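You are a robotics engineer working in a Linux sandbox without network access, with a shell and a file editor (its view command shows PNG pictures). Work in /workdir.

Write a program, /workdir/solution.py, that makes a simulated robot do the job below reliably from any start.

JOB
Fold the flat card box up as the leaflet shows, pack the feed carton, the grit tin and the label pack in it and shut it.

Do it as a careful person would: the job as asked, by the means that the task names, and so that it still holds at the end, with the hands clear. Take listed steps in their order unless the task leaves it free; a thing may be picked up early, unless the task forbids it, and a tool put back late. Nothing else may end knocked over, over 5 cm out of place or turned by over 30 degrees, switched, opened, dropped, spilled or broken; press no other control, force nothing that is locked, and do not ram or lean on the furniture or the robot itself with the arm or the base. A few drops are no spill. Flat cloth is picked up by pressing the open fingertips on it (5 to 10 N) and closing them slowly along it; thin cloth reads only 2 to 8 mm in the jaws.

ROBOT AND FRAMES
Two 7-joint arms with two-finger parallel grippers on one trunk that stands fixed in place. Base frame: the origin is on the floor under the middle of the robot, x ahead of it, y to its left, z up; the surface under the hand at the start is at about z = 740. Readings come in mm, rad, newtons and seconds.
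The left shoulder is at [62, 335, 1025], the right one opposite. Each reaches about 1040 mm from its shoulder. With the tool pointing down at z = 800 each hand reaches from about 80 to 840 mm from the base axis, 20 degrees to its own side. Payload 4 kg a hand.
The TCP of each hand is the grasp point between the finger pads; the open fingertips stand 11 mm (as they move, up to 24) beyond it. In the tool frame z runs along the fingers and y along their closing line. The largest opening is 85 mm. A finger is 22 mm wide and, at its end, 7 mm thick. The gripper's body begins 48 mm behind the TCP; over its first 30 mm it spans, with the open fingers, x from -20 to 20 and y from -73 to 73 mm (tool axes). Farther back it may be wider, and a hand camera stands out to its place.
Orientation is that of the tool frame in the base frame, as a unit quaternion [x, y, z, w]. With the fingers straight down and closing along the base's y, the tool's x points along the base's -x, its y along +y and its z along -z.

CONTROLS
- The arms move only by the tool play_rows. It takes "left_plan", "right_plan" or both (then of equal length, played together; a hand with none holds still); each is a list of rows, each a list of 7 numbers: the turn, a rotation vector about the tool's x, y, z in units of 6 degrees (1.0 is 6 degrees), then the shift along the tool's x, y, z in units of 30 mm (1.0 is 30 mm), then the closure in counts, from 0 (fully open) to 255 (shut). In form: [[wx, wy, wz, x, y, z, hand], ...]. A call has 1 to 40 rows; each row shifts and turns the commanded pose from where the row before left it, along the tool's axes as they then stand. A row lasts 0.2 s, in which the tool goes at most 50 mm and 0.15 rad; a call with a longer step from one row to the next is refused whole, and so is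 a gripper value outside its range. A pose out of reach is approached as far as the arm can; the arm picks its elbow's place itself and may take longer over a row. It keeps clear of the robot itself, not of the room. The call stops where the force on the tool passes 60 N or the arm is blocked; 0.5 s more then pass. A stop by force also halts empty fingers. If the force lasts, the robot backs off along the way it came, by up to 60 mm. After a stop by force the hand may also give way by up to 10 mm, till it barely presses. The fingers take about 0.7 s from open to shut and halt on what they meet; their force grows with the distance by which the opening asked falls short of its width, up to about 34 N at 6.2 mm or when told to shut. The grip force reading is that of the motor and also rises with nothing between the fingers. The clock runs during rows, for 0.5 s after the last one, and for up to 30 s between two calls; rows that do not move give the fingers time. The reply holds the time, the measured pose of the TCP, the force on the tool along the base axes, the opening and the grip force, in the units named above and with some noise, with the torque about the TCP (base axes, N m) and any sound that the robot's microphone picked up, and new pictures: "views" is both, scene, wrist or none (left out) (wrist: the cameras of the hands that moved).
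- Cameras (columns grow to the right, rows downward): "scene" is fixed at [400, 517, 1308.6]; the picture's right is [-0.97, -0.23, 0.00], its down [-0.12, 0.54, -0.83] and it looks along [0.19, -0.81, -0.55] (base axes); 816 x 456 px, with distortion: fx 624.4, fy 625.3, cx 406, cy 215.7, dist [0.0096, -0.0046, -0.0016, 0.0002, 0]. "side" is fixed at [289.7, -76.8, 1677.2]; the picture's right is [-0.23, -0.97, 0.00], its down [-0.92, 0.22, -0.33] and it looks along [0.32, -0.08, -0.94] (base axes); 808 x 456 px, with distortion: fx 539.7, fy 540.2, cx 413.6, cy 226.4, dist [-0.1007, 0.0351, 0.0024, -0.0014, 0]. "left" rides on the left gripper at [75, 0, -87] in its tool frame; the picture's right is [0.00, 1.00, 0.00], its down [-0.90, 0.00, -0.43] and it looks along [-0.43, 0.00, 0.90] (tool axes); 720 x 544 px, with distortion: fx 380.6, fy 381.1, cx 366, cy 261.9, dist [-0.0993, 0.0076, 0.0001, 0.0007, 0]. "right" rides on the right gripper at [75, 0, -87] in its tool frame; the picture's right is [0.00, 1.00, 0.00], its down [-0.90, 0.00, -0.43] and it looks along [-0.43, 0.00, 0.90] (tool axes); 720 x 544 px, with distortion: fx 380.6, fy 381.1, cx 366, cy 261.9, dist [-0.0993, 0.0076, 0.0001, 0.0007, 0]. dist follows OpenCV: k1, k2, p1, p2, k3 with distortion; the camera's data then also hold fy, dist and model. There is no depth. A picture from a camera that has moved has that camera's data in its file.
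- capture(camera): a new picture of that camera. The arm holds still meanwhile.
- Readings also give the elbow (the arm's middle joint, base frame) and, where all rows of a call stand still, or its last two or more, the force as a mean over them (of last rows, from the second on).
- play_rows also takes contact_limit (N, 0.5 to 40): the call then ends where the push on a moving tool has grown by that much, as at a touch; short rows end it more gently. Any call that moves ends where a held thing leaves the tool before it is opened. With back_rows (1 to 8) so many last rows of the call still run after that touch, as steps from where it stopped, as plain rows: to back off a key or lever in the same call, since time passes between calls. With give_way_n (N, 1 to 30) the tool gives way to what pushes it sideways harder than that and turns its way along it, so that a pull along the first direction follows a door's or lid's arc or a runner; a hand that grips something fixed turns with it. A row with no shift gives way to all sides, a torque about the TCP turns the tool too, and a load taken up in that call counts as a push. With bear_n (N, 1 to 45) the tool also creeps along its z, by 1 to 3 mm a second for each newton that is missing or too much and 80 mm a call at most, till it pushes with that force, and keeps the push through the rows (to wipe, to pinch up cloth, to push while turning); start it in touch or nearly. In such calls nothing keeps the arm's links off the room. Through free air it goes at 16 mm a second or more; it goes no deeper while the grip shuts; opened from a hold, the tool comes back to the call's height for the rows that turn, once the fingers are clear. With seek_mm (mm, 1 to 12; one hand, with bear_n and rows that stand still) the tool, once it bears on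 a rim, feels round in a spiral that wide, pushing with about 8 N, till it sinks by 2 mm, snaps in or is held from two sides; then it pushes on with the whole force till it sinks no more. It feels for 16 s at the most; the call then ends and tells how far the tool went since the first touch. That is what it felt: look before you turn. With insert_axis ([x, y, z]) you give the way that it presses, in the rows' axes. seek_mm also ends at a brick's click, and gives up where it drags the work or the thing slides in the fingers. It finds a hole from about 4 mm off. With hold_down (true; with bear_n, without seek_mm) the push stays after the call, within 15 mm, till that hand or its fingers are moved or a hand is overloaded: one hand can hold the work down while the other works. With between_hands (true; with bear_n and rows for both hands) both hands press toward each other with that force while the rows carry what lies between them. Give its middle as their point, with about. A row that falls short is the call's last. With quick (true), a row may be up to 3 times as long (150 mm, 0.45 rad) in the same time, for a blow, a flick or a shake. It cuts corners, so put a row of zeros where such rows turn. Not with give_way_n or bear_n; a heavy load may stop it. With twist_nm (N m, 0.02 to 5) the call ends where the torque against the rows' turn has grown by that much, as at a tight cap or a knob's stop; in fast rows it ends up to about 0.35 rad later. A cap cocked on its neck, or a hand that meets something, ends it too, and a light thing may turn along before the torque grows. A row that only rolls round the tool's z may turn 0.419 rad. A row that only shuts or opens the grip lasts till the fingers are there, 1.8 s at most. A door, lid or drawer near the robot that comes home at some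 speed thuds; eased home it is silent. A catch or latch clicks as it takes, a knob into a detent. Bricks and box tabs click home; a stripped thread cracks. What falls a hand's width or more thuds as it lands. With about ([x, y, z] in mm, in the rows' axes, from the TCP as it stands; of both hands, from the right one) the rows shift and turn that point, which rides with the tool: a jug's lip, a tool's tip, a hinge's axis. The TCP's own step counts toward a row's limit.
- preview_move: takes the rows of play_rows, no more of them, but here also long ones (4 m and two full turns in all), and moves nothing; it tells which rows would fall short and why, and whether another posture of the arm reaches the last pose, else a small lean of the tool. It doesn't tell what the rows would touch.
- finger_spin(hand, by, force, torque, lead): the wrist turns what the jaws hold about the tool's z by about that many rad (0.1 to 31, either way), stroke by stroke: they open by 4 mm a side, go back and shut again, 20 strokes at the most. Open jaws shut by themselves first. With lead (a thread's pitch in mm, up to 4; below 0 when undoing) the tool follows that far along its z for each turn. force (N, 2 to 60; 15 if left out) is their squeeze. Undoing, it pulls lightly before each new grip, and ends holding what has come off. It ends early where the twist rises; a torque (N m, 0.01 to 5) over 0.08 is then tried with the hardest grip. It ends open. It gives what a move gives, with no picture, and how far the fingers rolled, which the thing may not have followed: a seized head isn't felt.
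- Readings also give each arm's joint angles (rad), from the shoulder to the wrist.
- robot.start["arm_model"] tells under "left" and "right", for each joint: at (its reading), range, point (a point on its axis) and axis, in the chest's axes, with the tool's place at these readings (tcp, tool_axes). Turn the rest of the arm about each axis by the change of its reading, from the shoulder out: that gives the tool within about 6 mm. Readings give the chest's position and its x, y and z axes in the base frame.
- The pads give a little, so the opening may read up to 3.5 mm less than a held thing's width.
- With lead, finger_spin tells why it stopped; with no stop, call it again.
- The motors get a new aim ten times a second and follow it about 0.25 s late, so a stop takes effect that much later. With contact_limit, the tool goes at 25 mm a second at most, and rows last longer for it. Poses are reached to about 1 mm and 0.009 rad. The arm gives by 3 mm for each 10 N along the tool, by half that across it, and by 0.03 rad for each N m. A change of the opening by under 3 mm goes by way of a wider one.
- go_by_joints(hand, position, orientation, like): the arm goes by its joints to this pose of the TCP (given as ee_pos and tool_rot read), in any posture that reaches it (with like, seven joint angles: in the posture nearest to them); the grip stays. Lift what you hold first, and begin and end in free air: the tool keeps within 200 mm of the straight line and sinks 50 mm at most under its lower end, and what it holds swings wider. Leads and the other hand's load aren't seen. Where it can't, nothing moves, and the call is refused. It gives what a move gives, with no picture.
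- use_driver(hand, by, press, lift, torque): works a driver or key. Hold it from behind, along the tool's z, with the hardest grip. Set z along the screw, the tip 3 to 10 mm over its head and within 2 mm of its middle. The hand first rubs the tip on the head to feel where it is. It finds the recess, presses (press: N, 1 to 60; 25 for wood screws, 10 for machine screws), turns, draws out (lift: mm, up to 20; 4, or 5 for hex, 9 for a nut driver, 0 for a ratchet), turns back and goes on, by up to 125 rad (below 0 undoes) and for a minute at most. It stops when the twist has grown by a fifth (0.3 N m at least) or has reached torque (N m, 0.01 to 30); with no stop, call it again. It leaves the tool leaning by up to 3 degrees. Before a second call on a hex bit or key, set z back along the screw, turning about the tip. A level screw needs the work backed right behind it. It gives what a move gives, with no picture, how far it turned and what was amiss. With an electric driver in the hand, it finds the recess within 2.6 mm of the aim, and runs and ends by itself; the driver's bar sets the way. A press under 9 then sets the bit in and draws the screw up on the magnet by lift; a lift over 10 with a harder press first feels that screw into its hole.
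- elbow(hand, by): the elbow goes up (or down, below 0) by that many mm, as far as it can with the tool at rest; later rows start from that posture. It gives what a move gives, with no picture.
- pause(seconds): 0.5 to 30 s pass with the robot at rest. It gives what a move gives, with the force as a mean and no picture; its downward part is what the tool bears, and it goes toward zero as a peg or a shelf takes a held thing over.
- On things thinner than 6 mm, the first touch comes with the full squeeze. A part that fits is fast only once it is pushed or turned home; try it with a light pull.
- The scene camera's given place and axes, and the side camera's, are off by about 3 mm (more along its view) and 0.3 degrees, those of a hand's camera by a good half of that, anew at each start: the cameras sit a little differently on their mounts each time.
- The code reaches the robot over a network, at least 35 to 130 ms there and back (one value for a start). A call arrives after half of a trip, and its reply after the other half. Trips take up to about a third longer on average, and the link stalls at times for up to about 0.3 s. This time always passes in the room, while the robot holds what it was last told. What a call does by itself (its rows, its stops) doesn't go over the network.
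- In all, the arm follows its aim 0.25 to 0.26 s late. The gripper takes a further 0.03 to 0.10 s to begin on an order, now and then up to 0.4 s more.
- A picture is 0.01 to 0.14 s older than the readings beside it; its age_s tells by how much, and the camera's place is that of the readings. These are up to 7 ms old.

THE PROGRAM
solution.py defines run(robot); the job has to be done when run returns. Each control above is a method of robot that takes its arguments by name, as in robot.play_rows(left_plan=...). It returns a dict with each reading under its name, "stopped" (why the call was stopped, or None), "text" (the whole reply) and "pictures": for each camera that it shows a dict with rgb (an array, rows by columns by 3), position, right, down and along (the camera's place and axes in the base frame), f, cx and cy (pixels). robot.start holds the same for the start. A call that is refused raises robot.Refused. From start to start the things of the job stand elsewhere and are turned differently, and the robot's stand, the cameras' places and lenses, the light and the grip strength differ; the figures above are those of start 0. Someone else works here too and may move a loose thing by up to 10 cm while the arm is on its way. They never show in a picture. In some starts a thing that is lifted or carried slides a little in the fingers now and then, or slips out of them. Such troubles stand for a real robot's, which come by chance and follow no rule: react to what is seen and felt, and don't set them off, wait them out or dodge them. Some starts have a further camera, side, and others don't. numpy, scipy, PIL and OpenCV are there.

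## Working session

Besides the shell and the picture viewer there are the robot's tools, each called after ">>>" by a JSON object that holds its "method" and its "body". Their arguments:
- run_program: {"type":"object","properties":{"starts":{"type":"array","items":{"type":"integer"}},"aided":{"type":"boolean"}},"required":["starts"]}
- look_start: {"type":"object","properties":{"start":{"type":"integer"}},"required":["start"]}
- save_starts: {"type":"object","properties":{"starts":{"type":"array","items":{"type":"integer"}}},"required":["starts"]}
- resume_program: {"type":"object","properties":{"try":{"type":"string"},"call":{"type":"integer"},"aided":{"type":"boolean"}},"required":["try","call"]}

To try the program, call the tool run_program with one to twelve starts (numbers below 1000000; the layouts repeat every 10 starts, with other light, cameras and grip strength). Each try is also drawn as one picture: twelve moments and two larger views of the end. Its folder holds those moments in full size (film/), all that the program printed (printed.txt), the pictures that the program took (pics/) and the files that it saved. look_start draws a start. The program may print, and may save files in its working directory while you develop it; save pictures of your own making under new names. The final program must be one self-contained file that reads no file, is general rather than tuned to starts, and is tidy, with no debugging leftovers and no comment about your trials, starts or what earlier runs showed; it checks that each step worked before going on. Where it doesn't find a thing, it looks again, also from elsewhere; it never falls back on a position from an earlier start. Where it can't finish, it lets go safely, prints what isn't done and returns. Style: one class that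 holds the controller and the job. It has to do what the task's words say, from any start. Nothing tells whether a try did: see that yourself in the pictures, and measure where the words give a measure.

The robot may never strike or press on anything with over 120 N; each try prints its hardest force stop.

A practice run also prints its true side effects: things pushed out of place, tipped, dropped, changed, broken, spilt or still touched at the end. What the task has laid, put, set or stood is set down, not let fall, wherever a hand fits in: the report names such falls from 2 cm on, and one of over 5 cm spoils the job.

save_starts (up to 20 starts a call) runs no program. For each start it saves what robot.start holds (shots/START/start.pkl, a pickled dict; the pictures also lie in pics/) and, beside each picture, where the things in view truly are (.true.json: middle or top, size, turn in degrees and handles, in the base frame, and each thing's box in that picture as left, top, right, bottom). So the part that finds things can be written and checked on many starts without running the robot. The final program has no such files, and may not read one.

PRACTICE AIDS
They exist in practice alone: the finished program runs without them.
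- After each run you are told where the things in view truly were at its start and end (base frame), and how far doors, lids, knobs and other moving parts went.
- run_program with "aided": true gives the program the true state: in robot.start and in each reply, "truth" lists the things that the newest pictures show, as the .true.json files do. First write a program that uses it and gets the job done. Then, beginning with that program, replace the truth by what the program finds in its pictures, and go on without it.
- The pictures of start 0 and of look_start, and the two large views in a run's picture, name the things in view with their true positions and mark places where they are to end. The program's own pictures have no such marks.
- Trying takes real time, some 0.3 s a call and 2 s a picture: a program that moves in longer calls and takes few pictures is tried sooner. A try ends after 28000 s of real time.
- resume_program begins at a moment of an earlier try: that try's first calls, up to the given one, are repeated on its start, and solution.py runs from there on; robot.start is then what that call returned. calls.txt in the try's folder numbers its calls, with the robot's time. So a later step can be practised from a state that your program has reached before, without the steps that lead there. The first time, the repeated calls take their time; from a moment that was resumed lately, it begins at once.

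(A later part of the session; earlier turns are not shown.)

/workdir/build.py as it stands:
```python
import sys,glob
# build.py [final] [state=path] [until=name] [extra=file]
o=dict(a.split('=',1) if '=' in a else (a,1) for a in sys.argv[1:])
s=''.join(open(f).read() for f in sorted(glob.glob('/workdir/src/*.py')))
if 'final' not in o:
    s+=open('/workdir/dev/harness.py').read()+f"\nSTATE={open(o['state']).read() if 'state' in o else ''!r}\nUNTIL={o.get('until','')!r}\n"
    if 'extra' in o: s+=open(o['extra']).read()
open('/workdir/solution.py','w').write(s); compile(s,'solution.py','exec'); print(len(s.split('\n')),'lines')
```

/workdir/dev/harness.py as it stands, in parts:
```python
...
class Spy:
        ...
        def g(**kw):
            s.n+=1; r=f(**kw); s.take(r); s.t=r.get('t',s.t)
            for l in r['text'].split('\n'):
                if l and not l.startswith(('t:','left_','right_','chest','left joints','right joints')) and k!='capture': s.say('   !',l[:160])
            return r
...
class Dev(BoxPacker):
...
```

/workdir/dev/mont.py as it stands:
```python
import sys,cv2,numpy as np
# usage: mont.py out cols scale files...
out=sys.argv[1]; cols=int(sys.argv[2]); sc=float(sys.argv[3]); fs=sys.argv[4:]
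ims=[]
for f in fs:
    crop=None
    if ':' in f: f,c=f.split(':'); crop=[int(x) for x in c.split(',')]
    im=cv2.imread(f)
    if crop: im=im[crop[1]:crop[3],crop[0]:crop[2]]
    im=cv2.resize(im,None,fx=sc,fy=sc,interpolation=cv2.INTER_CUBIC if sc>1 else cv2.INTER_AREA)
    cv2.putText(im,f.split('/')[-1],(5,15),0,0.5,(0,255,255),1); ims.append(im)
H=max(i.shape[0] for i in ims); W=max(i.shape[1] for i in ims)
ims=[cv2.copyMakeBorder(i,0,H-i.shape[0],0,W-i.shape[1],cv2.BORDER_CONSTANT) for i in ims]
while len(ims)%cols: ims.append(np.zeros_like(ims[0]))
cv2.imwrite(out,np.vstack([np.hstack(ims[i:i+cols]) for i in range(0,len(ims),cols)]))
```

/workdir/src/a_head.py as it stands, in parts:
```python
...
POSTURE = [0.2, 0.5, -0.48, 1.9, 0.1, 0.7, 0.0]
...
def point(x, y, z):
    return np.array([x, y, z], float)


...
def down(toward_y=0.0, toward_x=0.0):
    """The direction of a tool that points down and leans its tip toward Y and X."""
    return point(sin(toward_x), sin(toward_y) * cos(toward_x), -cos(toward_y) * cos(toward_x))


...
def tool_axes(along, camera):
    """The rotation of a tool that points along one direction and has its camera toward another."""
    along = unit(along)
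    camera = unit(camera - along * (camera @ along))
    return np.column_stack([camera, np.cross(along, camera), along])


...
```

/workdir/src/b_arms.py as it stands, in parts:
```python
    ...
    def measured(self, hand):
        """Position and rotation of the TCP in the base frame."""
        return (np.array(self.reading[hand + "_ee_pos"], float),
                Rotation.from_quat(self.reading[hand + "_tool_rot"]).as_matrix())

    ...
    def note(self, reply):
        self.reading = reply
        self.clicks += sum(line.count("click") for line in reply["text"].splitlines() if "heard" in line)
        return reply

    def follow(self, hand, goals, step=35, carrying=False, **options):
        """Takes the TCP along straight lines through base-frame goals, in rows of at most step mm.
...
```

```bash
cd /workdir; grep -vE "^\S+ +(travel|view_from|park) " runs/050_start1/log.txt | awk '$1>=173' | sed -E 's/fw=10.\/90 wt=.*fbe=[0-9\/]+//' | cut -c1-150; for r in 032 033 034 035 036; do echo $r; grep -E "psi|open|low| g[0-9]|tilt|up " runs/${r}_start1/printed.txt | cut -c1-150 | head -24; done
```

```text
173 look l ('near wing',) True q0.97 [530.6 -55.8   0.4]  err -0.4 -0.8 yaw 0.4  fw=92/91
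175   lift_edge l tip[-135.7  209.6    1.2] d[-1.7 -0.4  1. ] F[-2.   0.   2.7] g0.1 oF[-2.3 -0.6 36.2]
176   lift_edge l tip[-128.8  208.8    0.9] d[-8.4 -1.3  0.8] F[-11.9  -0.4   4.4] g0.1 oF[-2.2 -0.2 35.9]
177   lift_edge l tip[-128.7  208.9    1. ] d[-11.   -1.2   0.9] F[-13.2  -0.4   5.4] g0.1 oF[-2.5 -0.1 36.5]
178   lift_edge l tip[-127.7  209.     0.9] d[-11.5  -1.1   0.8] F[-14.7   2.1   5.5] g0.1 oF[-1.1  0.6 35.6]
179   lift_edge l tip[-113.2  209.8   30.6] d[-9.5 -0.2  1.3] F[-12.6   2.5   8.2] g0.1 oF[ 0.   0.4 34.6]
180   lift_edge l tip[-135.8  209.2   29.3] d[-0.8 -0.7 -0. ] F[ 0.1 -0.4 -0.5] g0.1 oF[-1.1  0.1 35.3]
182   overbend l tip[-59.3 210.4  13.3] d[-0.8  0.4  2.4] F[-0.4 -0.3 -0.3] g0.1 oF[-0.2  0.7 35.3]
184   overbend l tip[-124.2  210.8   24.7] d[-0.8  0.8  2.4] F[-1.  -0.1  0. ] g0.1 oF[ 0.4  0.6 36.2]
186 look l ('near wing',) True q0.98 [531.  -55.8  -0.2]  err -0.0 -0.8 yaw -0.2  fw=92/91
186 RETREAT <run_path>.Setback: it stands at 32 degrees only
187   let_go r tip[  3.6 162.   22.5] d[ 1.7  0.7 -0.3] F[0.3 0.3 0. ] g0.3
188   retreat l tip[-75.  258.6 217.6] d[ 0.4  0.2 -0.2] F[-0.1  1.1 -1.2] g0.1
190   retreat r tip[  4.8 150.2  48.8] d[ 1.4  0.1 -0.6] F[ 0.5  0.6 -0.6] g0.3
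191 place wings None
193 look r () True q0.93 [531.8 -55.1  -0.3]  err -0.2 -1.1 yaw -0.3  fw=92/91
195   hold r tip[  0.7 160.3   4.1] d[0.7 0.4 0.5] F[0.1 0.  2.4] g0.3
196   bear r tip[  0.7 160.4   3.2] d[ 0.5  6.3 14.5] F[-3.8  1.5 18.7] g0.3
197   bear r tip[  0.8 160.3   3. ] d[ 3.6  8.2 22. ] F[-2.7  2.6 28.3] g0.3
198   bear r tip[  0.8 160.3   3. ] d[ 5.9  7.7 25.5] F[-1.3  1.6 34.6] g0.3
200 look l ('near wing',) True q0.98 [532.1 -54.9  -0.3]  err 0.1 -0.9 yaw -0.3  fw=92/91
202   overbend l tip[-59.9 209.4   8.9] d[-1.4 -0.5 -2.1] F[-1.9  0.1  3.9] g0.1 oF[-1.9  1.5 35.1]
204   overbend l tip[-125.1  209.7   20.5] d[-1.6 -0.2 -1.9] F[0.8 0.5 0.5] g0.1 oF[-2.4  0.9 33.7]
206 look l ('near wing',) True q0.98 [532.2 -55.1  -0.4]  err 0.2 -1.1 yaw -0.4  fw=93/91
206 end [532.2 -55.1  -0.4]  err 0.2 -1.1 yaw -0.4  fw=93/91
206 ===== folding the lid's flap
206 place wings None
208 look l ('flap',) True q0.98 [532.4 -55.   -0.3]  err 0.4 -1.0 yaw -0.3  fw=92/91
210   lift_edge l tip[ -0.6 310.6   0.3] d[-0.6  0.2  0.2] F[-0.4 -0.3  0.6] g0.1 oF[-1.2  0.3 34.3]
211   lift_edge l tip[ -0.6 310.5   0.2] d[-0.6  0.1  1.6] F[1.  0.7 3.3] g0.1 oF[-1.5  1.1 34.2]
212   lift_edge l tip[ -0.7 306.    0.5] d[-0.7  9.2  1.9] F[-0.3 12.   3.2] g0.1 oF[-2.5  0.6 34.4]
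213   lift_edge l tip[ -0.7 305.8   0.5] d[-0.7 11.7  1.9] F[ 0.8 15.   3.5] g0.1 oF[-2.6  0.7 34.9]
214   lift_edge l tip[ -0.7 289.3  32.5] d[-0.7  7.7  3.2] F[-2.8 10.5  7.6] g0.1 oF[-1.  -0.3 34.2]
215   lift_edge l tip[ -0.6 312.4  30.3] d[-0.6  1.   1. ] F[0.7 0.4 0. ] g0.1 oF[-2.  -0.1 34.2]
217   overbend l tip[ -0.4 253.6  30.8] d[-0.5  1.1  0.8] F[0.9 3.4 1.1] g0.1 oF[-1.  -0.4 34.7]
218   overbend l tip[ -0.1 299.9  21.4] d[-0.2 -0.2 -1. ] F[0.3 0.4 0.4] g0.1 oF[-0.6 -0.4 35.6]
220 look l ('flap',) True q0.98 [532.5 -56.9  -0.3]  err 0.5 -0.9 yaw -0.3  fw=93/91
220 end [532.5 -56.9  -0.3]  err 0.5 -0.9 yaw -0.3  fw=93/91
032
14 top g21.8 r:[-76.3 -45.3  24.3] F[ 0.6 -0.1  0.4] [0, 0, 1] 9.0  lfe=149.5
20 top g21.4 r:[ 75.  -46.6  23.7] F[0.5 0.3 0. ] [-1, -1, 2] 8.0  rfe=149.8 rs=88.1
50 up r:[ -0.1 -69.9  31.3] F[ 0.  -0.5 -0.7] [1, 0, 1] 8.0  
52 g58 r:[  0.4 -69.7  30. ] F[-1.4 -0.3  0.4] [1, 0, 1] 8.0  
53 psi0 g43.3 r:[ -0.3 -69.2  27.6] F[-0.5  0.9  0.2] [1, 0, 1] 8.0  
55 psi30 g32.0 r:[  0.3 -69.8  28.3] F[ 0.6 -0.2  0.6] [1, 0, 1] 8.0  
57 psi50 g22.9 r:[  0.8 -70.2  28.8] F[0.2 0.3 0.4] [1, 0, 1] 8.0  
59 psi70 g14.1 r:[  0.2 -69.9  29.3] F[ 0.8 -0.1 -0.4] [1, 0, 1] 8.0  
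61 g8.6 0.1 r:[  0.  -70.9  27.4] F[ 0.  -0.5 -0.3] [1, 0, 1] 8.0  
62 g5.7 0.1 r:[  0.  -69.   27.5] F[ 0.1 -0.3  0.2] [1, 0, 1] 8.0  
63 g0.0 30.2 r:[  0.1 -66.4  26.7] F[ 0.1 -0.1 -0.2] [1, 0, 1] 8.0  
033
25 up r:[  0.6 -73.2  32. ] F[ 0.1 -4.3 -1.3] [0, 0, 1] 8.0  fw=88.1 lfe=96.1 ls=82.8 rfe=94.4 rs=83.0 wt=60.0
27 g58 r:[  0.8 -71.9  31.8] F[-1.4 -4.1  0.7] [0, 0, 1] 8.0  fw=91.2 lfe=98.5 rfe=98.6 wt=58.5
28 psi0 g43.5 r:[  1.  -72.2  30.3] F[-0.9 -3.3  2.5] [0, 0, 1] 8.0  wt=59.3
30 psi30 g32.4 r:[  1.5 -75.1  31.9] F[-0.5 -0.4  2.4] [0, 0, 1] 9.0  fw=85.9 iw=19.4 lfe=89.3 ls=88.6 rfe=89.3 rs=88.4 wt=86.4
32 psi50 g23.2 r:[  0.6 -69.8  28. ] F[-0.8  0.5  2.8] [1, 4, 1] 8.0  fw=88.2 iw=42.3 ls=90.0 rs=89.9 wt=96.4
34 psi70 g16.2 r:[  1.  -68.7  29.2] F[-1.7  1.7  7.1] [1, 4, 1] 8.0  iw=61.7 wt=97.2
36 g16.1 36.9 r:[  1.1 -66.7  31.3] F[-2.4  3.5 12.2] [1, 4, 1] 8.0  
37 g16.1 36.6 r:[  1.2 -64.8  31.4] F[-3.2  2.6 12.6] [0, 3, 1] 8.0  
38 g16.1 37.3 r:[  1.2 -62.4  31.7] F[-2.8  3.1 12.1] [0, 3, 1] 8.0  
034
2 open r:[ -2.8 -72.2  27.6] F[-0.6 -7.5 -0.7] [0, 0, 1] 9.0  iw=100.4 rs=86.6 wt=34.0
3 low r:[ -1.5 -72.6  11.8] F[-0.1 -9.   5.3] [0, 0, 1] 9.0  iw=92.9 rfe=90.9 wt=30.5
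4 g33.8 1.6 r:[ -1.9 -74.1   9.7] F[-1.3  0.3  0.2] [0, 0, 2] 9.0  fw=88.6 iw=110.9 rfe=89.4 wt=33.0
5 g28.3 1.6 r:[  0.2 -72.4  12.5] F[0.1 1.1 0.1] [2, 1, 3] 9.0 1 bw=0.8 fw=89.4 iw=116.4 wt=36.1
6 g24.4 0.7 r:[  0.7 -73.7  13.7] F[0.3 1.  0.6] [2, -1, 1] 9.0  bw=0.0 iw=118.9 wt=38.1
7 g20.0 1.6 r:[  1.2 -73.6  14.2] F[-0.1 -0.9  2.2] [2, 0, 1] 9.0  iw=120.6 wt=41.7
8 g15.9 2.8 r:[  0.4 -73.8  14.3] F[0.2 1.  0.4] [2, 0, 1] 9.0  fw=90.4 iw=121.8 rs=87.5 wt=46.9
9 g13.9 4.2 r:[  0.7 -74.1  15.3] F[0.7 0.1 0. ] [2, -2, 1] 9.0  wt=50.0
10 g9.0 13.7 r:[ -0.9 -73.3  15.3] F[ 0.7 -0.6 -0.4] [0, -1, 2] 9.0  iw=120.6 wt=58.8
11 g9.0 14.2 r:[ -0.7 -72.   16.4] F[1.1 0.3 0.2] [0, -4, 2] 9.0  
13 open r:[ -0.8 -75.1  16.5] F[-0.6 -0.  -0.2] [0, -2, 1] 9.0  iw=118.3 wt=49.6
035
2 open r:[  0.7 -74.2  20.7] F[-0.5 -0.8 -1.1] [2, -1, 2] 9.0 1 iw=124.3 wt=46.9
3 g9.0 32.9 r:[  0.6 -74.1  20.3] F[ 0.4  0.7 -0.5] [1, 2, 2] 9.0  iw=121.4 wt=57.9
4 g9.0 32.5 r:[  1.  -74.2  20.3] F[-2.3  1.   2.8] [2, 2, 2] 9.0  
5 g9.0 32.6 r:[  1.  -74.2  20.2] F[-2.1 -1.   6.4] [2, 2, 2] 9.0  
6 g9.0 32.5 r:[  1.7 -74.   20.2] F[-6.8  0.4 11.1] [2, 2, 2] 9.0  iw=120.7 wt=58.7
7 g9.0 32.7 r:[  1.9 -74.1  20.2] F[-4.8 -1.2 15.9] [2, 2, 2] 9.0  
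8 g9.0 32.4 r:[  2.  -74.1  20.1] F[-6.3 -0.1 15.5] [2, 2, 2] 9.0  
9 g9.0 33.0 r:[  2.  -74.   20.1] F[-6.5 -0.2 20.1] [2, 2, 2] 9.0  iw=119.9 wt=59.5
10 g9.0 32.6 r:[  2.1 -74.   20. ] F[-7.9 -2.7 25.1] [2, 2, 2] 9.0  
12 open r:[  0.4 -75.4  16. ] F[-0.1 -0.1 -0.1] [2, -3, 5] 9.0 3 bw=3.1 iw=118.4 wt=51.1
036
7 open r:[ -0.1 -73.8  19.3] F[-2.1  0.   2.7] [0, 0, 1] 9.0  iw=121.8 wt=50.3
8 g11.3 5.9 r:[  0.6 -73.   18.1] F[-1.1  0.2  1.6] [1, 0, 1] 9.0  wt=53.6
9 tilt r:[  1.4 -68.3  18.7] F[-3.4 -1.5  0.2] [1, -1, 1] 9.0  iw=120.1 wt=56.0
10 z14 g10.9 3.2 [0.01, -0.04, -0.02] r:[  3.9 -68.7  17.4] F[-1.  -1.1 -0.7] [2, -1, 2] 9.0  
11 z11 g10.9 4.0 [-0.05, -0.05, -0.03] r:[  3.8 -68.8  13.6] F[-0.3 -2.5  4.7] [2, -1, 1] 9.0  
12 z8 g10.9 4.0 [-0.04, -0.02, 0.01] r:[  3.7 -68.6  10.3] F[-0.4 -1.5  3.9] [2, -1, 1] 9.0  wt=56.7
13 z5 g10.9 4.3 [-0.02, -0.07, 0.02] r:[  3.8 -68.9   6.9] F[ 1.3 -1.8  4. ] [2, -1, 1] 9.0  
14 z2 g10.9 3.7 [-0.03, 0.06, 0.01] r:[  3.8 -68.8   4.6] F[ 0.7 -2.5  6.8] [2, -1, 1] 9.0  wt=57.7
15 z-1 g10.4 2.9 [-0.1, 0.29, -0.01] r:[  3.7 -68.8   4. ] F[-1.  -2.7 12.1] [2, -1, 1] 9.0  iw=119.3 wt=58.5
16 z-4 g10.4 2.8 [-0.13, 0.31, -0.01] r:[  3.5 -69.    3.4] F[-4.1 -3.2 18.2] [2, -1, 1] 9.0  iw=115.9 wt=62.1
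17 z-7 g10.4 2.8 [-0.19, 0.46, -0.08] r:[  3.6 -69.    3.2] F[-4.5 -2.3 22. ] [2, -1, 1] 9.0  iw=114.0 wt=64.2
18 z-10 g10.4 3.0 [-0.2, 0.61, -0.09] r:[  3.6 -69.    2.9] F[-5.9 -2.9 27.9] [2, -1, 1] 9.0  iw=112.1 wt=66.2
19 z-13 g10.4 3.5 [-0.19, 0.67, -0.06] r:[  3.7 -68.8   3. ] F[-7.5 -3.3 34.5] [2, -1, 1] 9.0  iw=110.2 wt=68.2
20 z-16 g10.9 4.4 [-0.17, 0.71, -0.09] r:[  3.9 -68.7   2.9] F[-8.7 -5.1 39.9] [2, -1, 1] 9.0  iw=109.0 wt=69.4
24 open r:[  2.5 -67.3  19.4] F[1.  1.  0.6] [1, -4, 1] 9.0  fw=87.6 iw=102.0 wt=48.8
```

```bash
cd /workdir; grep -E "^(186|193|200|206|220) look" runs/050_start1/log.txt | grep -oE "^[0-9]+|nw=\S+|ffl=\S+|fl=\S+" | tr '\n' ' '; echo; grep -E " travel " runs/050_start1/log.txt | awk '$1>60 && $1<205' | grep -oE "^[0-9]+|d\[[^]]*\]" | paste -sd' '; ls runs/050_start1/pics | tail -22 | tr '\n' ' '
```

```text
186 nw=32/20 193 nw=29/20 200 nw=29/20 206 nw=99/98 220 fl=56/57 nw=99/98 
62 d[-1.3  0.2 -2.9] 65 d[2.2 1.4 0.7] 67 d[-0.3 -0.6 -0.1] 69 d[-0.6 -1.  -0.8] 77 d[-1.   0.9  0.6] 80 d[ 0.9 -0.8  2. ] 82 d[-0.3 -0.4 -0.8] 84 d[-1.  -1.1 -1.9] 93 d[0.1 1.8 1.8] 95 d[-0.4 -1.6 -1.1] 114 d[-1.1  0.2  1.6] 117 d[ 1.6 -0.6  0.9] 118 d[ 2.   0.1 -0.3] 120 d[ 0.1  0.6 -0.3] 124 d[-0.7 -0.2 -0.1] 126 d[ 1.1  0.2 -0.5] 129 d[-1.6  1.  -0.8] 131 d[-0.1 -0.7 -0.4] 133 d[ 0.7  1.4 -0.7] 136 d[0.1 1.3 0.5] 139 d[ 0.1 -0.8  1.5] 140 d[ 0.3  0.6 -0.6] 142 d[-2.7  0.7 -1.6] 147 d[ 1.2  0.7 -0. ] 149 d[ 0.3 -0.7  0.5] 151 d[-1.9 -0.8  1.6] 157 d[-0.8 -1.5 -0.7] 159 d[-1.  -0.7  1.5] 166 d[ 1.9  0.6 -1. ] 170 d[ 0.7 -0.7  1.5] 172 d[ 0.6  0.3 -0.2] 174 d[ 1.1  2.1 -1.2] 181 d[-0.  -1.4 -1.3] 185 d[0.1 0.9 2.1] 189 d[-0.2 -0.3 -0.2] 191 d[1.9 0.1 0.3] 192 d[ 0.6 -0.1 -0.7] 194 d[ 0.7 -0.2 -1.9] 199 d[-1.2 -0.1  0.6] 201 d[1.9 1.1 2.3]
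179_right.json 179_right.png 181_right.json 181_right.png 190_left.json 190_left.png 204_left.json 204_left.png 206_left.json 206_left.png 221_left.json 221_left.png 228_right.json 228_right.png 236_left.json 236_left.png 242_left.json 242_left.png 244_left.json 244_left.png 257_left.json 257_left.png 
```

```bash
cd /workdir; cat > /tmp/x.py <<'E'

def run(robot):
    d=Dev(Spy(robot)); h='left'
    R=tool_axes(down(0,0),X); p=point(500,150,900)
    d.note(d.robot.go_by_joints(hand=h,position=p.tolist(),like=POSTURE,orientation=Rotation.from_matrix(R).as_quat().tolist())); d.aim[h]=p,R
    def err(g): return d.measured(h)[0]-g[0], 1000*Rotation.from_matrix(d.measured(h)[1]@g[1].T).as_rotvec()
    for dz,dx,dy,st in ((-90,0,0,35),(90,0,0,35),(-90,0,0,15),(0,100,0,35),(0,-100,0,15),(0,0,-200,35),(0,0,200,35),(-10,0,0,5),(10,0,0,5),(0,-100,0,35)):
        p=p+[dx,dy,dz]; g=(p,R,0); d.follow(h,[g],step=st); o=[err(g)]
        for i in range(2): d.follow(h,[g]); o.append(err(g))
        print(dx,dy,dz,st,*[a for a,b in o],o[0][1].round(),o[-1][1].round())
E
python3 build.py extra=/tmp/x.py
```

```text
1060 lines
```

>>> {"method": "run_program", "body": {"starts": [1], "aided": true}}

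```text
start 1: the program ran to its end; ended at 40 s after 31 calls; force stops 0; side effects: none; picture: runs/051_start1/film.png
truly, at the start (base frame, mm): flat card box middle [533.0, -49.0, 741.0], turned 9.0 degrees; feed carton middle [764.0, 108.0, 749.0], turned 61.0 degrees; flat card box inside top [533.0, -47.0, 743.0], turned 9.0 degrees; grit tin middle [709.0, 216.0, 749.0], turned 13.0 degrees; label pack middle [724.0, -26.0, 749.0], turned -91.0 degrees; flat card box front wall middle [549.0, -144.0, 741.0], turned to -0.0 degrees (shut 90.0, open 0.0); flat card box wall top middle [553.0, -171.0, 741.0], turned to -0.0 degrees (shut 90.0, open 0.0); flat card box inner wall middle [557.0, -199.0, 741.0], turned to 0.0 degrees (shut 90.0, open 0.0); flat card box left front ear middle [444.0, -162.0, 741.0], turned to -0.0 degrees (shut 90.0, open 0.0); flat card box left side middle [428.0, -66.0, 741.0], turned to -0.0 degrees (shut 90.0, open 0.0); flat card box right front ear middle [653.0, -128.0, 741.0], turned to -0.0 degrees (shut 90.0, open 0.0); flat card box right side middle [638.0, -32.0, 741.0], turned to -0.0 degrees (shut 90.0, open 0.0); flat card box back wall middle [518.0, 46.0, 741.0], turned to -0.0 degrees (shut 90.0, open 0.0); flat card box left back ear middle [413.0, 29.0, 741.0], turned to 0.0 degrees (shut 90.0, open 0.0); flat card box lid flap middle [490.0, 221.0, 741.0], turned to 0.0 degrees (shut 90.0, open 0.0); flat card box right back ear middle [623.0, 63.0, 741.0], turned to 0.0 degrees (shut 90.0, open 0.0)
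truly, at the end (base frame, mm): flat card box middle [533.0, -49.0, 741.0], turned 9.0 degrees; feed carton middle [764.0, 108.0, 749.0], turned 61.0 degrees; flat card box inside top [533.0, -47.0, 743.0], turned 9.0 degrees; grit tin middle [709.0, 216.0, 749.0], turned 13.0 degrees; label pack middle [724.0, -26.0, 749.0], turned -91.0 degrees; flat card box left lid wing middle [409.0, 124.0, 741.0], turned to 0.0 degrees (shut 90.0, open 0.0); flat card box lid middle [504.0, 136.0, 741.0], turned to -0.0 degrees (shut 90.0, open 0.0); flat card box lid flap middle [490.0, 221.0, 741.0], turned to 0.0 degrees (shut 90.0, open 0.0); flat card box left back ear middle [413.0, 29.0, 741.0], turned to 0.0 degrees (shut 90.0, open 0.0); flat card box back wall middle [518.0, 46.0, 741.0], turned to -0.0 degrees (shut 90.0, open 0.0); flat card box right lid wing middle [597.0, 154.0, 741.0], turned to 0.0 degrees (shut 90.0, open 0.0); flat card box left side middle [428.0, -66.0, 741.0], turned to -0.0 degrees (shut 90.0, open 0.0); flat card box front wall middle [549.0, -144.0, 741.0], turned to -0.0 degrees (shut 90.0, open 0.0); flat card box wall top middle [553.0, -171.0, 741.0], turned to -0.0 degrees (shut 90.0, open 0.0); flat card box inner wall middle [557.0, -199.0, 741.0], turned to 0.0 degrees (shut 90.0, open 0.0); flat card box right back ear middle [623.0, 63.0, 741.0], turned to 0.0 degrees (shut 90.0, open 0.0)
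truly, parts that move: flat card box front wall turns from 90 (shut) to 0 (open) degrees: -0 at the start, -0 to -0 on the way, -0 at the end; flat card box wall top turns from 90 (shut) to 0 (open) degrees: -0 at the start, -0 to -0 on the way, -0 at the end; flat card box inner wall turns from 90 (shut) to 0 (open) degrees: 0 at the start, 0 to 0 on the way, 0 at the end; flat card box left front ear turns from 90 (shut) to 0 (open) degrees: -0 at the start, -0 to -0 on the way, -0 at the end; flat card box left side turns from 90 (shut) to 0 (open) degrees: -0 at the start, -0 to -0 on the way, -0 at the end; flat card box right front ear turns from 90 (shut) to 0 (open) degrees: -0 at the start, -0 to -0 on the way, -0 at the end; flat card box right side turns from 90 (shut) to 0 (open) degrees: -0 at the start, -0 to -0 on the way, -0 at the end; flat card box back wall turns from 90 (shut) to 0 (open) degrees: -0 at the start, -0 to -0 on the way, -0 at the end
0 0 -90 35 [ 0.9  0.9 -1.4] [ 1.2  1.4 -0.6] [ 1.2  1.3 -0.6] [2. 6. 2.] [0. 4. 2.]
0 0 90 35 [-1.6  1.8 -0.1] [-1.5  1.4 -0.4] [-1.5  1.4 -0.5] [0. 2. 4.] [0. 4. 2.]
0 0 -90 15 [0.4 0.1 0.1] [0.4 0.1 0.2] [0.4 0.  0.2] [2. 6. 2.] [0. 4. 2.]
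100 0 0 35 [-2.3 -0.1 -2. ] [-2.1 -0.4 -0.6] [-2.2 -0.4 -0.6] [0. 6. 2.] [0. 2. 2.]
-100 0 0 15 [-1.3  1.1 -0.8] [-1.1  1.3 -1.2] [-1.1  1.3 -1.3] [0. 0. 0.] [0. 2. 2.]
0 -200 0 35 [ 1.  17.  -0.6] [ 1.2 17.5 -0.4] [ 1.2 17.5 -0.4] [2. 2. 2.] [0. 2. 2.]
0 200 0 35 [-1.6 -1.  -0.1] [-1.3 -0.9 -0.5] [-1.3 -1.  -0.5] [-4.  2.  0.] [0. 2. 2.]
0 0 -10 5 [-0.2 -0.4 -0.2] [-0.2 -0.5  0.2] [-0.2 -0.5  0.2] [0. 2. 2.] [0. 2. 2.]
0 0 10 5 [ 0.7 -1.1  0.8] [ 0.6 -1.   0.3] [ 0.6 -1.   0.3] [0. 2. 2.] [0. 2. 2.]
-100 0 0 35 [ 0.3  0.5 -1.4] [ 0.5  0.6 -1.8] [ 0.5  0.6 -1.8] [0. 0. 2.] [0. 2. 2.]
```

```bash
cd /workdir; grep '!' runs/051_start1/log.txt; grep -c . runs/051_start1/log.txt; sed -n 15,22p runs/051_start1/log.txt; grep -E '!' runs/050_start1/log.txt | cut -c1-200; python3 dev/mont.py /tmp/m.png 3 0.8 runs/050_start1/pics/{190_left,221_left,228_right,257_left}.png $(ls runs/050_start1/pics/*_right.png | sed -n '9p;16p')
```

```text
17    ! left hand out of reach, approached as far as the arm can: row 6 (row 6: the arm would meet the other arm; short by 17.0 mm and 0.0 rad)
18    ! left hand out of reach, approached as far as the arm can: row 1 (row 1: the arm would meet the other arm; short by 17.0 mm and 0.0 rad)
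19    ! left hand out of reach, approached as far as the arm can: row 1 (row 1: the arm would meet the other arm; short by 18.0 mm and 0.0 rad)
33
16   run l tip[498.9 151.3  45.1] d[-1.1  1.3 -1.3] F[-0.1 -1.  -0.3] g0.0
17    ! left hand out of reach, approached as far as the arm can: row 6 (row 6: the arm would meet the other arm; short by 17.0 mm and 0.0 rad)
17   run l tip[501.  -33.   45.8] d[ 1.  17.  -0.6] F[0.5 0.2 0.3] g0.0
18    ! left hand out of reach, approached as far as the arm can: row 1 (row 1: the arm would meet the other arm; short by 17.0 mm and 0.0 rad)
18   run l tip[501.2 -32.5  46. ] d[ 1.2 17.5 -0.4] F[-0.3  0.8  0.3] g0.0
19    ! left hand out of reach, approached as far as the arm can: row 1 (row 1: the arm would meet the other arm; short by 18.0 mm and 0.0 rad)
19   run l tip[501.2 -32.5  46. ] d[ 1.2 17.5 -0.4] F[ 0.3  0.  -0.2] g0.0
20   run l tip[498.4 148.9  46.3] d[-1.6 -1.  -0.1] F[-0.9  0.  -0.1] g0.0
12    ! stopped in row 2 (right hand): the force on the tool changed by as much as was asked; the commanded pose now lies on the row's line, as far along as the tool go
110    ! heard: click, click
```

View /tmp/m.png

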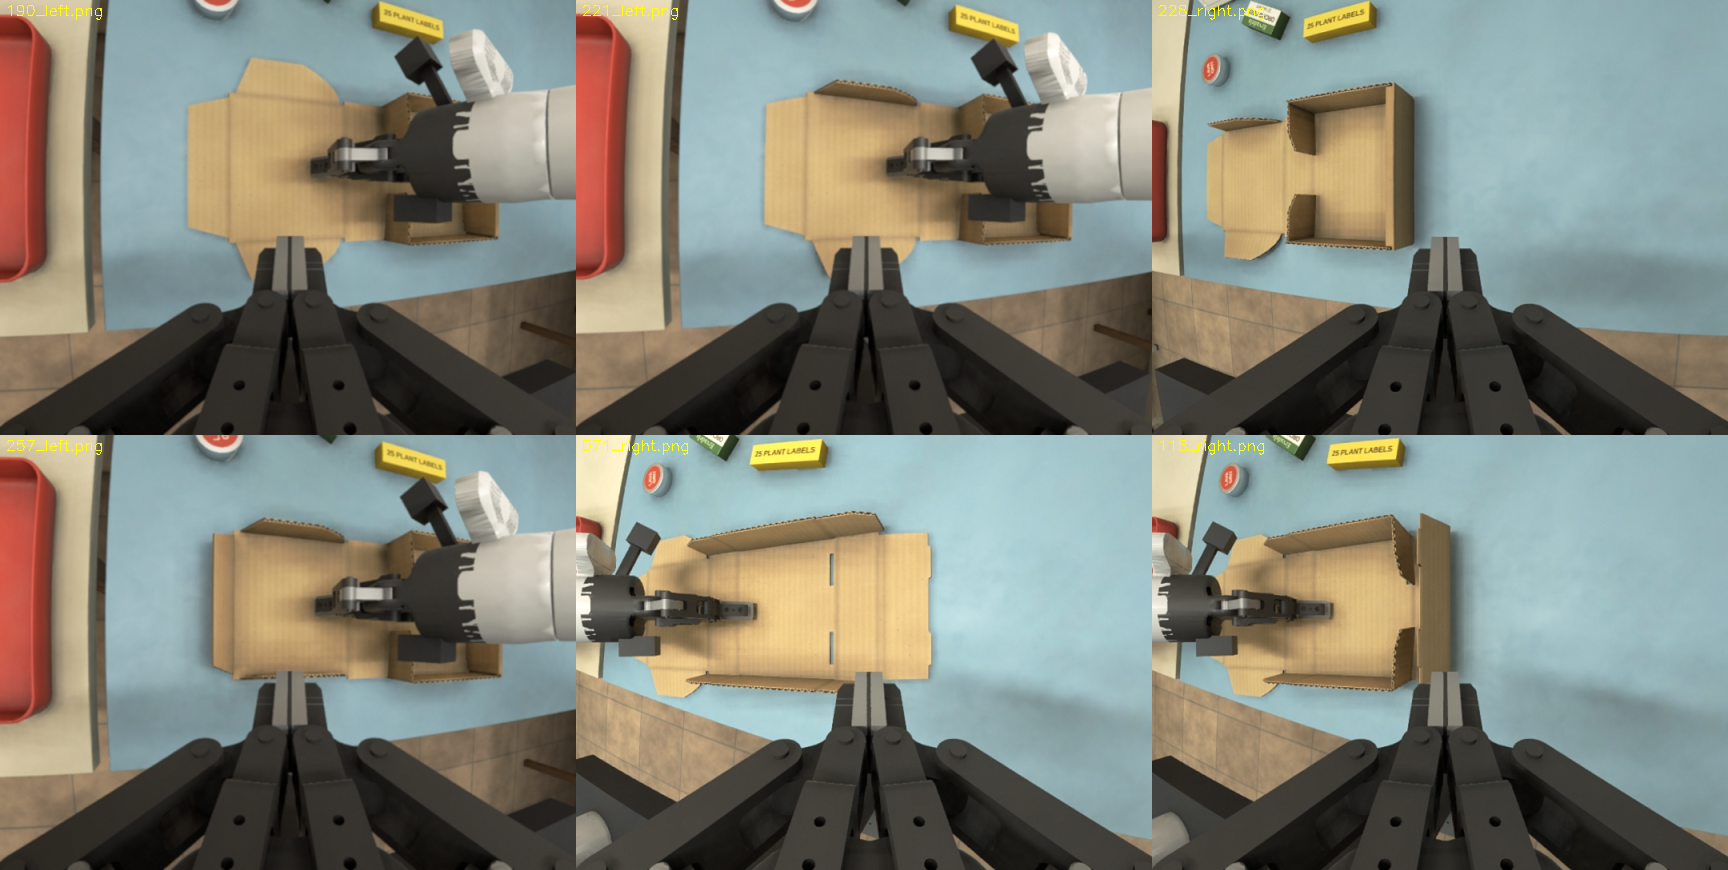

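```bash
cd /workdir; ls; wc -l src/*.py dev/*.py; cat build.py; cat src/a_head.py
```

```text
build.py
dev
pics
runs
shots
solution.py
src
start0
tab.py
   173 src/a_head.py
   124 src/b_arms.py
   221 src/c_eyes.py
   170 src/d_look.py
   253 src/e_fold.py
    34 src/h_job.py
   126 dev/base.py
    30 dev/col.py
    17 dev/e1.py
    17 dev/e10.py
    15 dev/e11.py
    27 dev/e12.py
    21 dev/e13.py
    23 dev/e14.py
    28 dev/e15.py
    13 dev/e16.py
     6 dev/e17.py
    10 dev/e18.py
    21 dev/e19.py
    19 dev/e2.py
     9 dev/e20.py
    19 dev/e21.py
    10 dev/e22.py
     5 dev/e23.py
    16 dev/e24.py
     4 dev/e25.py
    15 dev/e26.py
    23 dev/e27.py
    16 dev/e28.py
    11 dev/e29.py
    15 dev/e3.py
    16 dev/e30.py
    33 dev/e31.py
    19 dev/e32.py
    25 dev/e33.py
    26 dev/e34.py
    42 dev/e35.py
    43 dev/e36.py
    49 dev/e37.py
    16 dev/e4.py
    30 dev/e5.py
    21 dev/e6.py
     6 dev/e7.py
    39 dev/e8.py
    25 dev/e9.py
    71 dev/harness.py
    15 dev/mont.py
   115 dev/p1.py
    61 dev/p2.py
    29 dev/p3.py
    16 dev/top.py
    18 dev/top2.py
    22 dev/tv.py
    13 dev/vis.py
  2241 total
import sys,glob
# build.py [final] [state=path] [until=name] [extra=file]
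o=dict(a.split('=',1) if '=' in a else (a,1) for a in sys.argv[1:])
s=''.join(open(f).read() for f in sorted(glob.glob('/workdir/src/*.py')))
if 'final' not in o:
    s+=open('/workdir/dev/harness.py').read()+f"\nSTATE={open(o['state']).read() if 'state' in o else ''!r}\nUNTIL={o.get('until','')!r}\n"
    if 'extra' in o: s+=open(o['extra']).read()
open('/workdir/solution.py','w').write(s); compile(s,'solution.py','exec'); print(len(s.split('\n')),'lines')
"""Folds a flat card mailer box, packs three things in it and shuts it, with two arms.

Box frame (mm): origin on the table under the middle of the box floor, X across the blank away
from the robot, Y along it toward the lid, Z up. Angles are in degrees. The "front" hand is the
one on the side of the front wall, the "back" hand the one on the side of the lid.
"""
import collections
import itertools
import re

import cv2
import numpy as np
from scipy.spatial.transform import Rotation

X, Y, Z = np.eye(3)
HANDS = ("left", "right")
SHOULDERS = {"left": np.array([62.0, 335.0, 1025.0]), "right": np.array([62.0, -335.0, 1025.0])}
POSTURE = [0.2, 0.5, -0.48, 1.9, 0.1, 0.7, 0.0]
TIP_TO_WRIST = 333.0
ARM_REACH = 720.0
NEAREST_WRIST = 250.0
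GIVE = np.array([0.85, 0.85, 0.35])  # mm per newton at the fingertips, along the tool's axes
CARD = 3.0
WALL_TOP = 52.0

# Length, width and height of the things to pack, and where in the box each is to lie.
ITEMS = {"label pack": (100, 26, 18), "grit tin": (50, 50, 18), "feed carton": (75, 36, 18)}
SPOTS = {"label pack": (16, -35), "grit tin": (-41, 5), "feed carton": (29, 12)}

# The part of the room that is mapped from above: least x and y, size and cell.
MAP_CORNER = np.array([200.0, -760.0])
MAP_SIZE = np.array([840.0, 1320.0])
CELL = 2.0

# A hand's pose in the box frame: the middle between the fingertips, the way the fingers point,
# the side the camera is on, and the opening.
Pose = collections.namedtuple("Pose", "tip along camera gap", defaults=(-Z, X, 0.0))


class Setback(Exception):
    """A step didn't go as planned."""


def sin(angle):
    return np.sin(np.radians(angle))


def cos(angle):
    return np.cos(np.radians(angle))


def point(x, y, z):
    return np.array([x, y, z], float)


def unit(vector):
    return np.asarray(vector, float) / np.linalg.norm(vector)


def turn(axis, angle):
    return cv2.Rodrigues(unit(axis) * np.radians(angle))[0]


def down(toward_y=0.0, toward_x=0.0):
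    """The direction of a tool that points down and leans its tip toward Y and X."""
    return point(sin(toward_x), sin(toward_y) * cos(toward_x), -cos(toward_y) * cos(toward_x))


def ray(angle):
    """The direction in the Y-Z plane that rises by the angle from Y."""
    return point(0, cos(angle), sin(angle))


def tool_axes(along, camera):
    """The rotation of a tool that points along one direction and has its camera toward another."""
    along = unit(along)
    camera = unit(camera - along * (camera @ along))
    return np.column_stack([camera, np.cross(along, camera), along])


def shifted(pose, shift):
    return pose._replace(tip=pose.tip + shift)


def fingertip_reach(gap):
    """How far the fingertips stand beyond the TCP at an opening."""
    return np.sqrt(57.5 ** 2 - (gap / 2 - 5.7) ** 2) - 33.6


def gripper_points(pose):
    """Points on the outside of fingers, gripper body, camera and wrist at a pose."""
    back = np.arange(0, 81, 5)
    thick = np.interp(back, [0, 45, 80], [11, 14, 20])
    wide = np.interp(back, [0, 45, 80], [pose.gap / 2 + 7, pose.gap / 2 + 28, max(62, pose.gap / 2 + 33)])
    local = [(i * x, j * y, -z) for x, y, z in zip(thick, wide, back) for i in (-1, 1) for j in (-1, 1)]
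    local += [(x, y, -z) for x, z in ((65, 106), (100, 110), (100, 139), (-56, 110), (82, 166)) for y in (-22, 22)]
    local += [(0, y, -166) for y in (-48, 48)]
    return pose.tip + np.array(local) @ tool_axes(pose.along, pose.camera).T


def on_lid(wall, lid, distance, flap=None):
    """A point on the outside of the lid, so far from its crease, and the outward normal there.

    With an angle for the flap, the point lies on the flap.
    """
    crease, slope = point(0, 71.5, CARD / 2) + 49 * ray(wall), wall + lid
    if flap is not None:
        crease, slope = crease + 133 * ray(slope), slope + flap
    return crease + distance * ray(slope) + CARD / 2 * ray(slope - 90), ray(slope - 90)


def blank_panels():
    """The panels of the blank: parent, a point of the crease, the way to the free edge, outline."""
    def across(*rows):
        return list(rows) + [(-x, y) for x, y in rows[::-1]]

    panels = {
        "floor": (None, None, None, across((81.5, -71.5), (81.5, 71.5))),
        "front wall": ("floor", -71.5 * Y, -Y, across((82.5, -71.5), (82.5, -120.5))),
        "wall top": ("front wall", -120.5 * Y, -Y, across((78, -120.5), (78, -127))),
        "inner wall": ("wall top", -127 * Y, -Y, across((78, -127), (76, -173.5))),
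        "back wall": ("floor", 71.5 * Y, Y, across((81.5, 71.5), (81.5, 120.5))),
        "lid": ("back wall", 120.5 * Y, Y, across((77, 120.5), (77, 253.5))),
        "flap": ("lid", 253.5 * Y, Y, across((72, 253.5), (60, 294.5))),
    }
    for name, sign in (("near", -1), ("far", 1)):
        out, side = sign * X, name + " side"
        for part, parent, crease, way, outline in (
                ("side", "floor", 81.5 * out, out, [(81.5, -68.5), (130, -68.5), (130, 68.5), (81.5, 68.5)]),
                ("front ear", side, -68.5 * Y, -Y,
                 [(84.5, -68.5), (128, -68.5), (128, -107.5), (118, -127.5), (84.5, -127.5)]),
                ("back ear", side, 68.5 * Y, Y, [(84.5, 68.5), (128, 68.5), (128, 104), (118, 124), (84.5, 124)]),
                ("tab", "inner wall", None, None, [(28, -173), (61, -173), (60, -176.5), (29, -176.5)]),
                ("wing", "lid", 77 * out, out,
                 [(77, 128), (85, 129), (95, 135), (102, 143), (110, 156), (118, 172), (118, 232), (77, 247)])):
            panels[f"{name} {part}"] = (parent, crease, way, [(sign * x, y) for x, y in outline])
    return panels


PANELS = blank_panels()

# For each stage, the outermost poses that the box's place has to leave room and reach for.
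STAGE_POSES = {
    "far side": [("either", Pose(point(147, 45, 1))), ("either", Pose(point(147, -45, 1)))],
    "front ears": [("front", Pose(point(114, -68, 26), gap=66))],
    "front wall": [("front", Pose(point(0, -190, 1), camera=-Y)), ("front", Pose(point(0, -109, 47), down(52), gap=85)),
                   ("front", Pose(point(6, -67, 20), down(0, 55), gap=8))],
    "back ears": [("back", Pose(point(114, 68, 26), gap=66))],
    "wings": [("back", Pose(point(135, 210, 1), down(-10))), ("back", Pose(point(-135, 210, 1), down(-10))),
              ("back", Pose(point(0, 311, 1), camera=Y)), ("front", Pose(point(0, 160, 6), down(22)))],
    "packing": [("front", Pose(point(35, 12, 8))), ("back", Pose(point(35, -20, 8)))],
    "lid": [("back", Pose(point(0, 213, 27), down(-60))), ("front", Pose(point(0, -66, 56), down(62)))],
}


class BoxPacker:
    """The controller of both arms, the eyes and the job."""

    def __init__(self, robot):
        self.robot, self.reading = robot, robot.start
        self.aim = {hand: self.measured(hand) for hand in HANDS}
        self.gap = dict.fromkeys(HANDS, 85.0)
        self.holder = None
        self.clicks = 0
        self.mirror, self.front, self.back = 1, "right", "left"
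        self.table_colour = {hand: [-0.17, -0.06, 170] for hand in HANDS}
        self.ground = self.relief = None
        self.found = set()
        # All that is measured: the table's height, the creases' angles, each hand camera's error
        # on its mount, and the places of the things.
        self.state = {"table": 740.0, **dict.fromkeys(PANELS, 0.0),
                      **dict.fromkeys(itertools.product(HANDS, range(6)), 0.0),
                      **dict.fromkeys(itertools.product(["box", *ITEMS], ("x", "y", "z", "yaw")), 0.0)}
```

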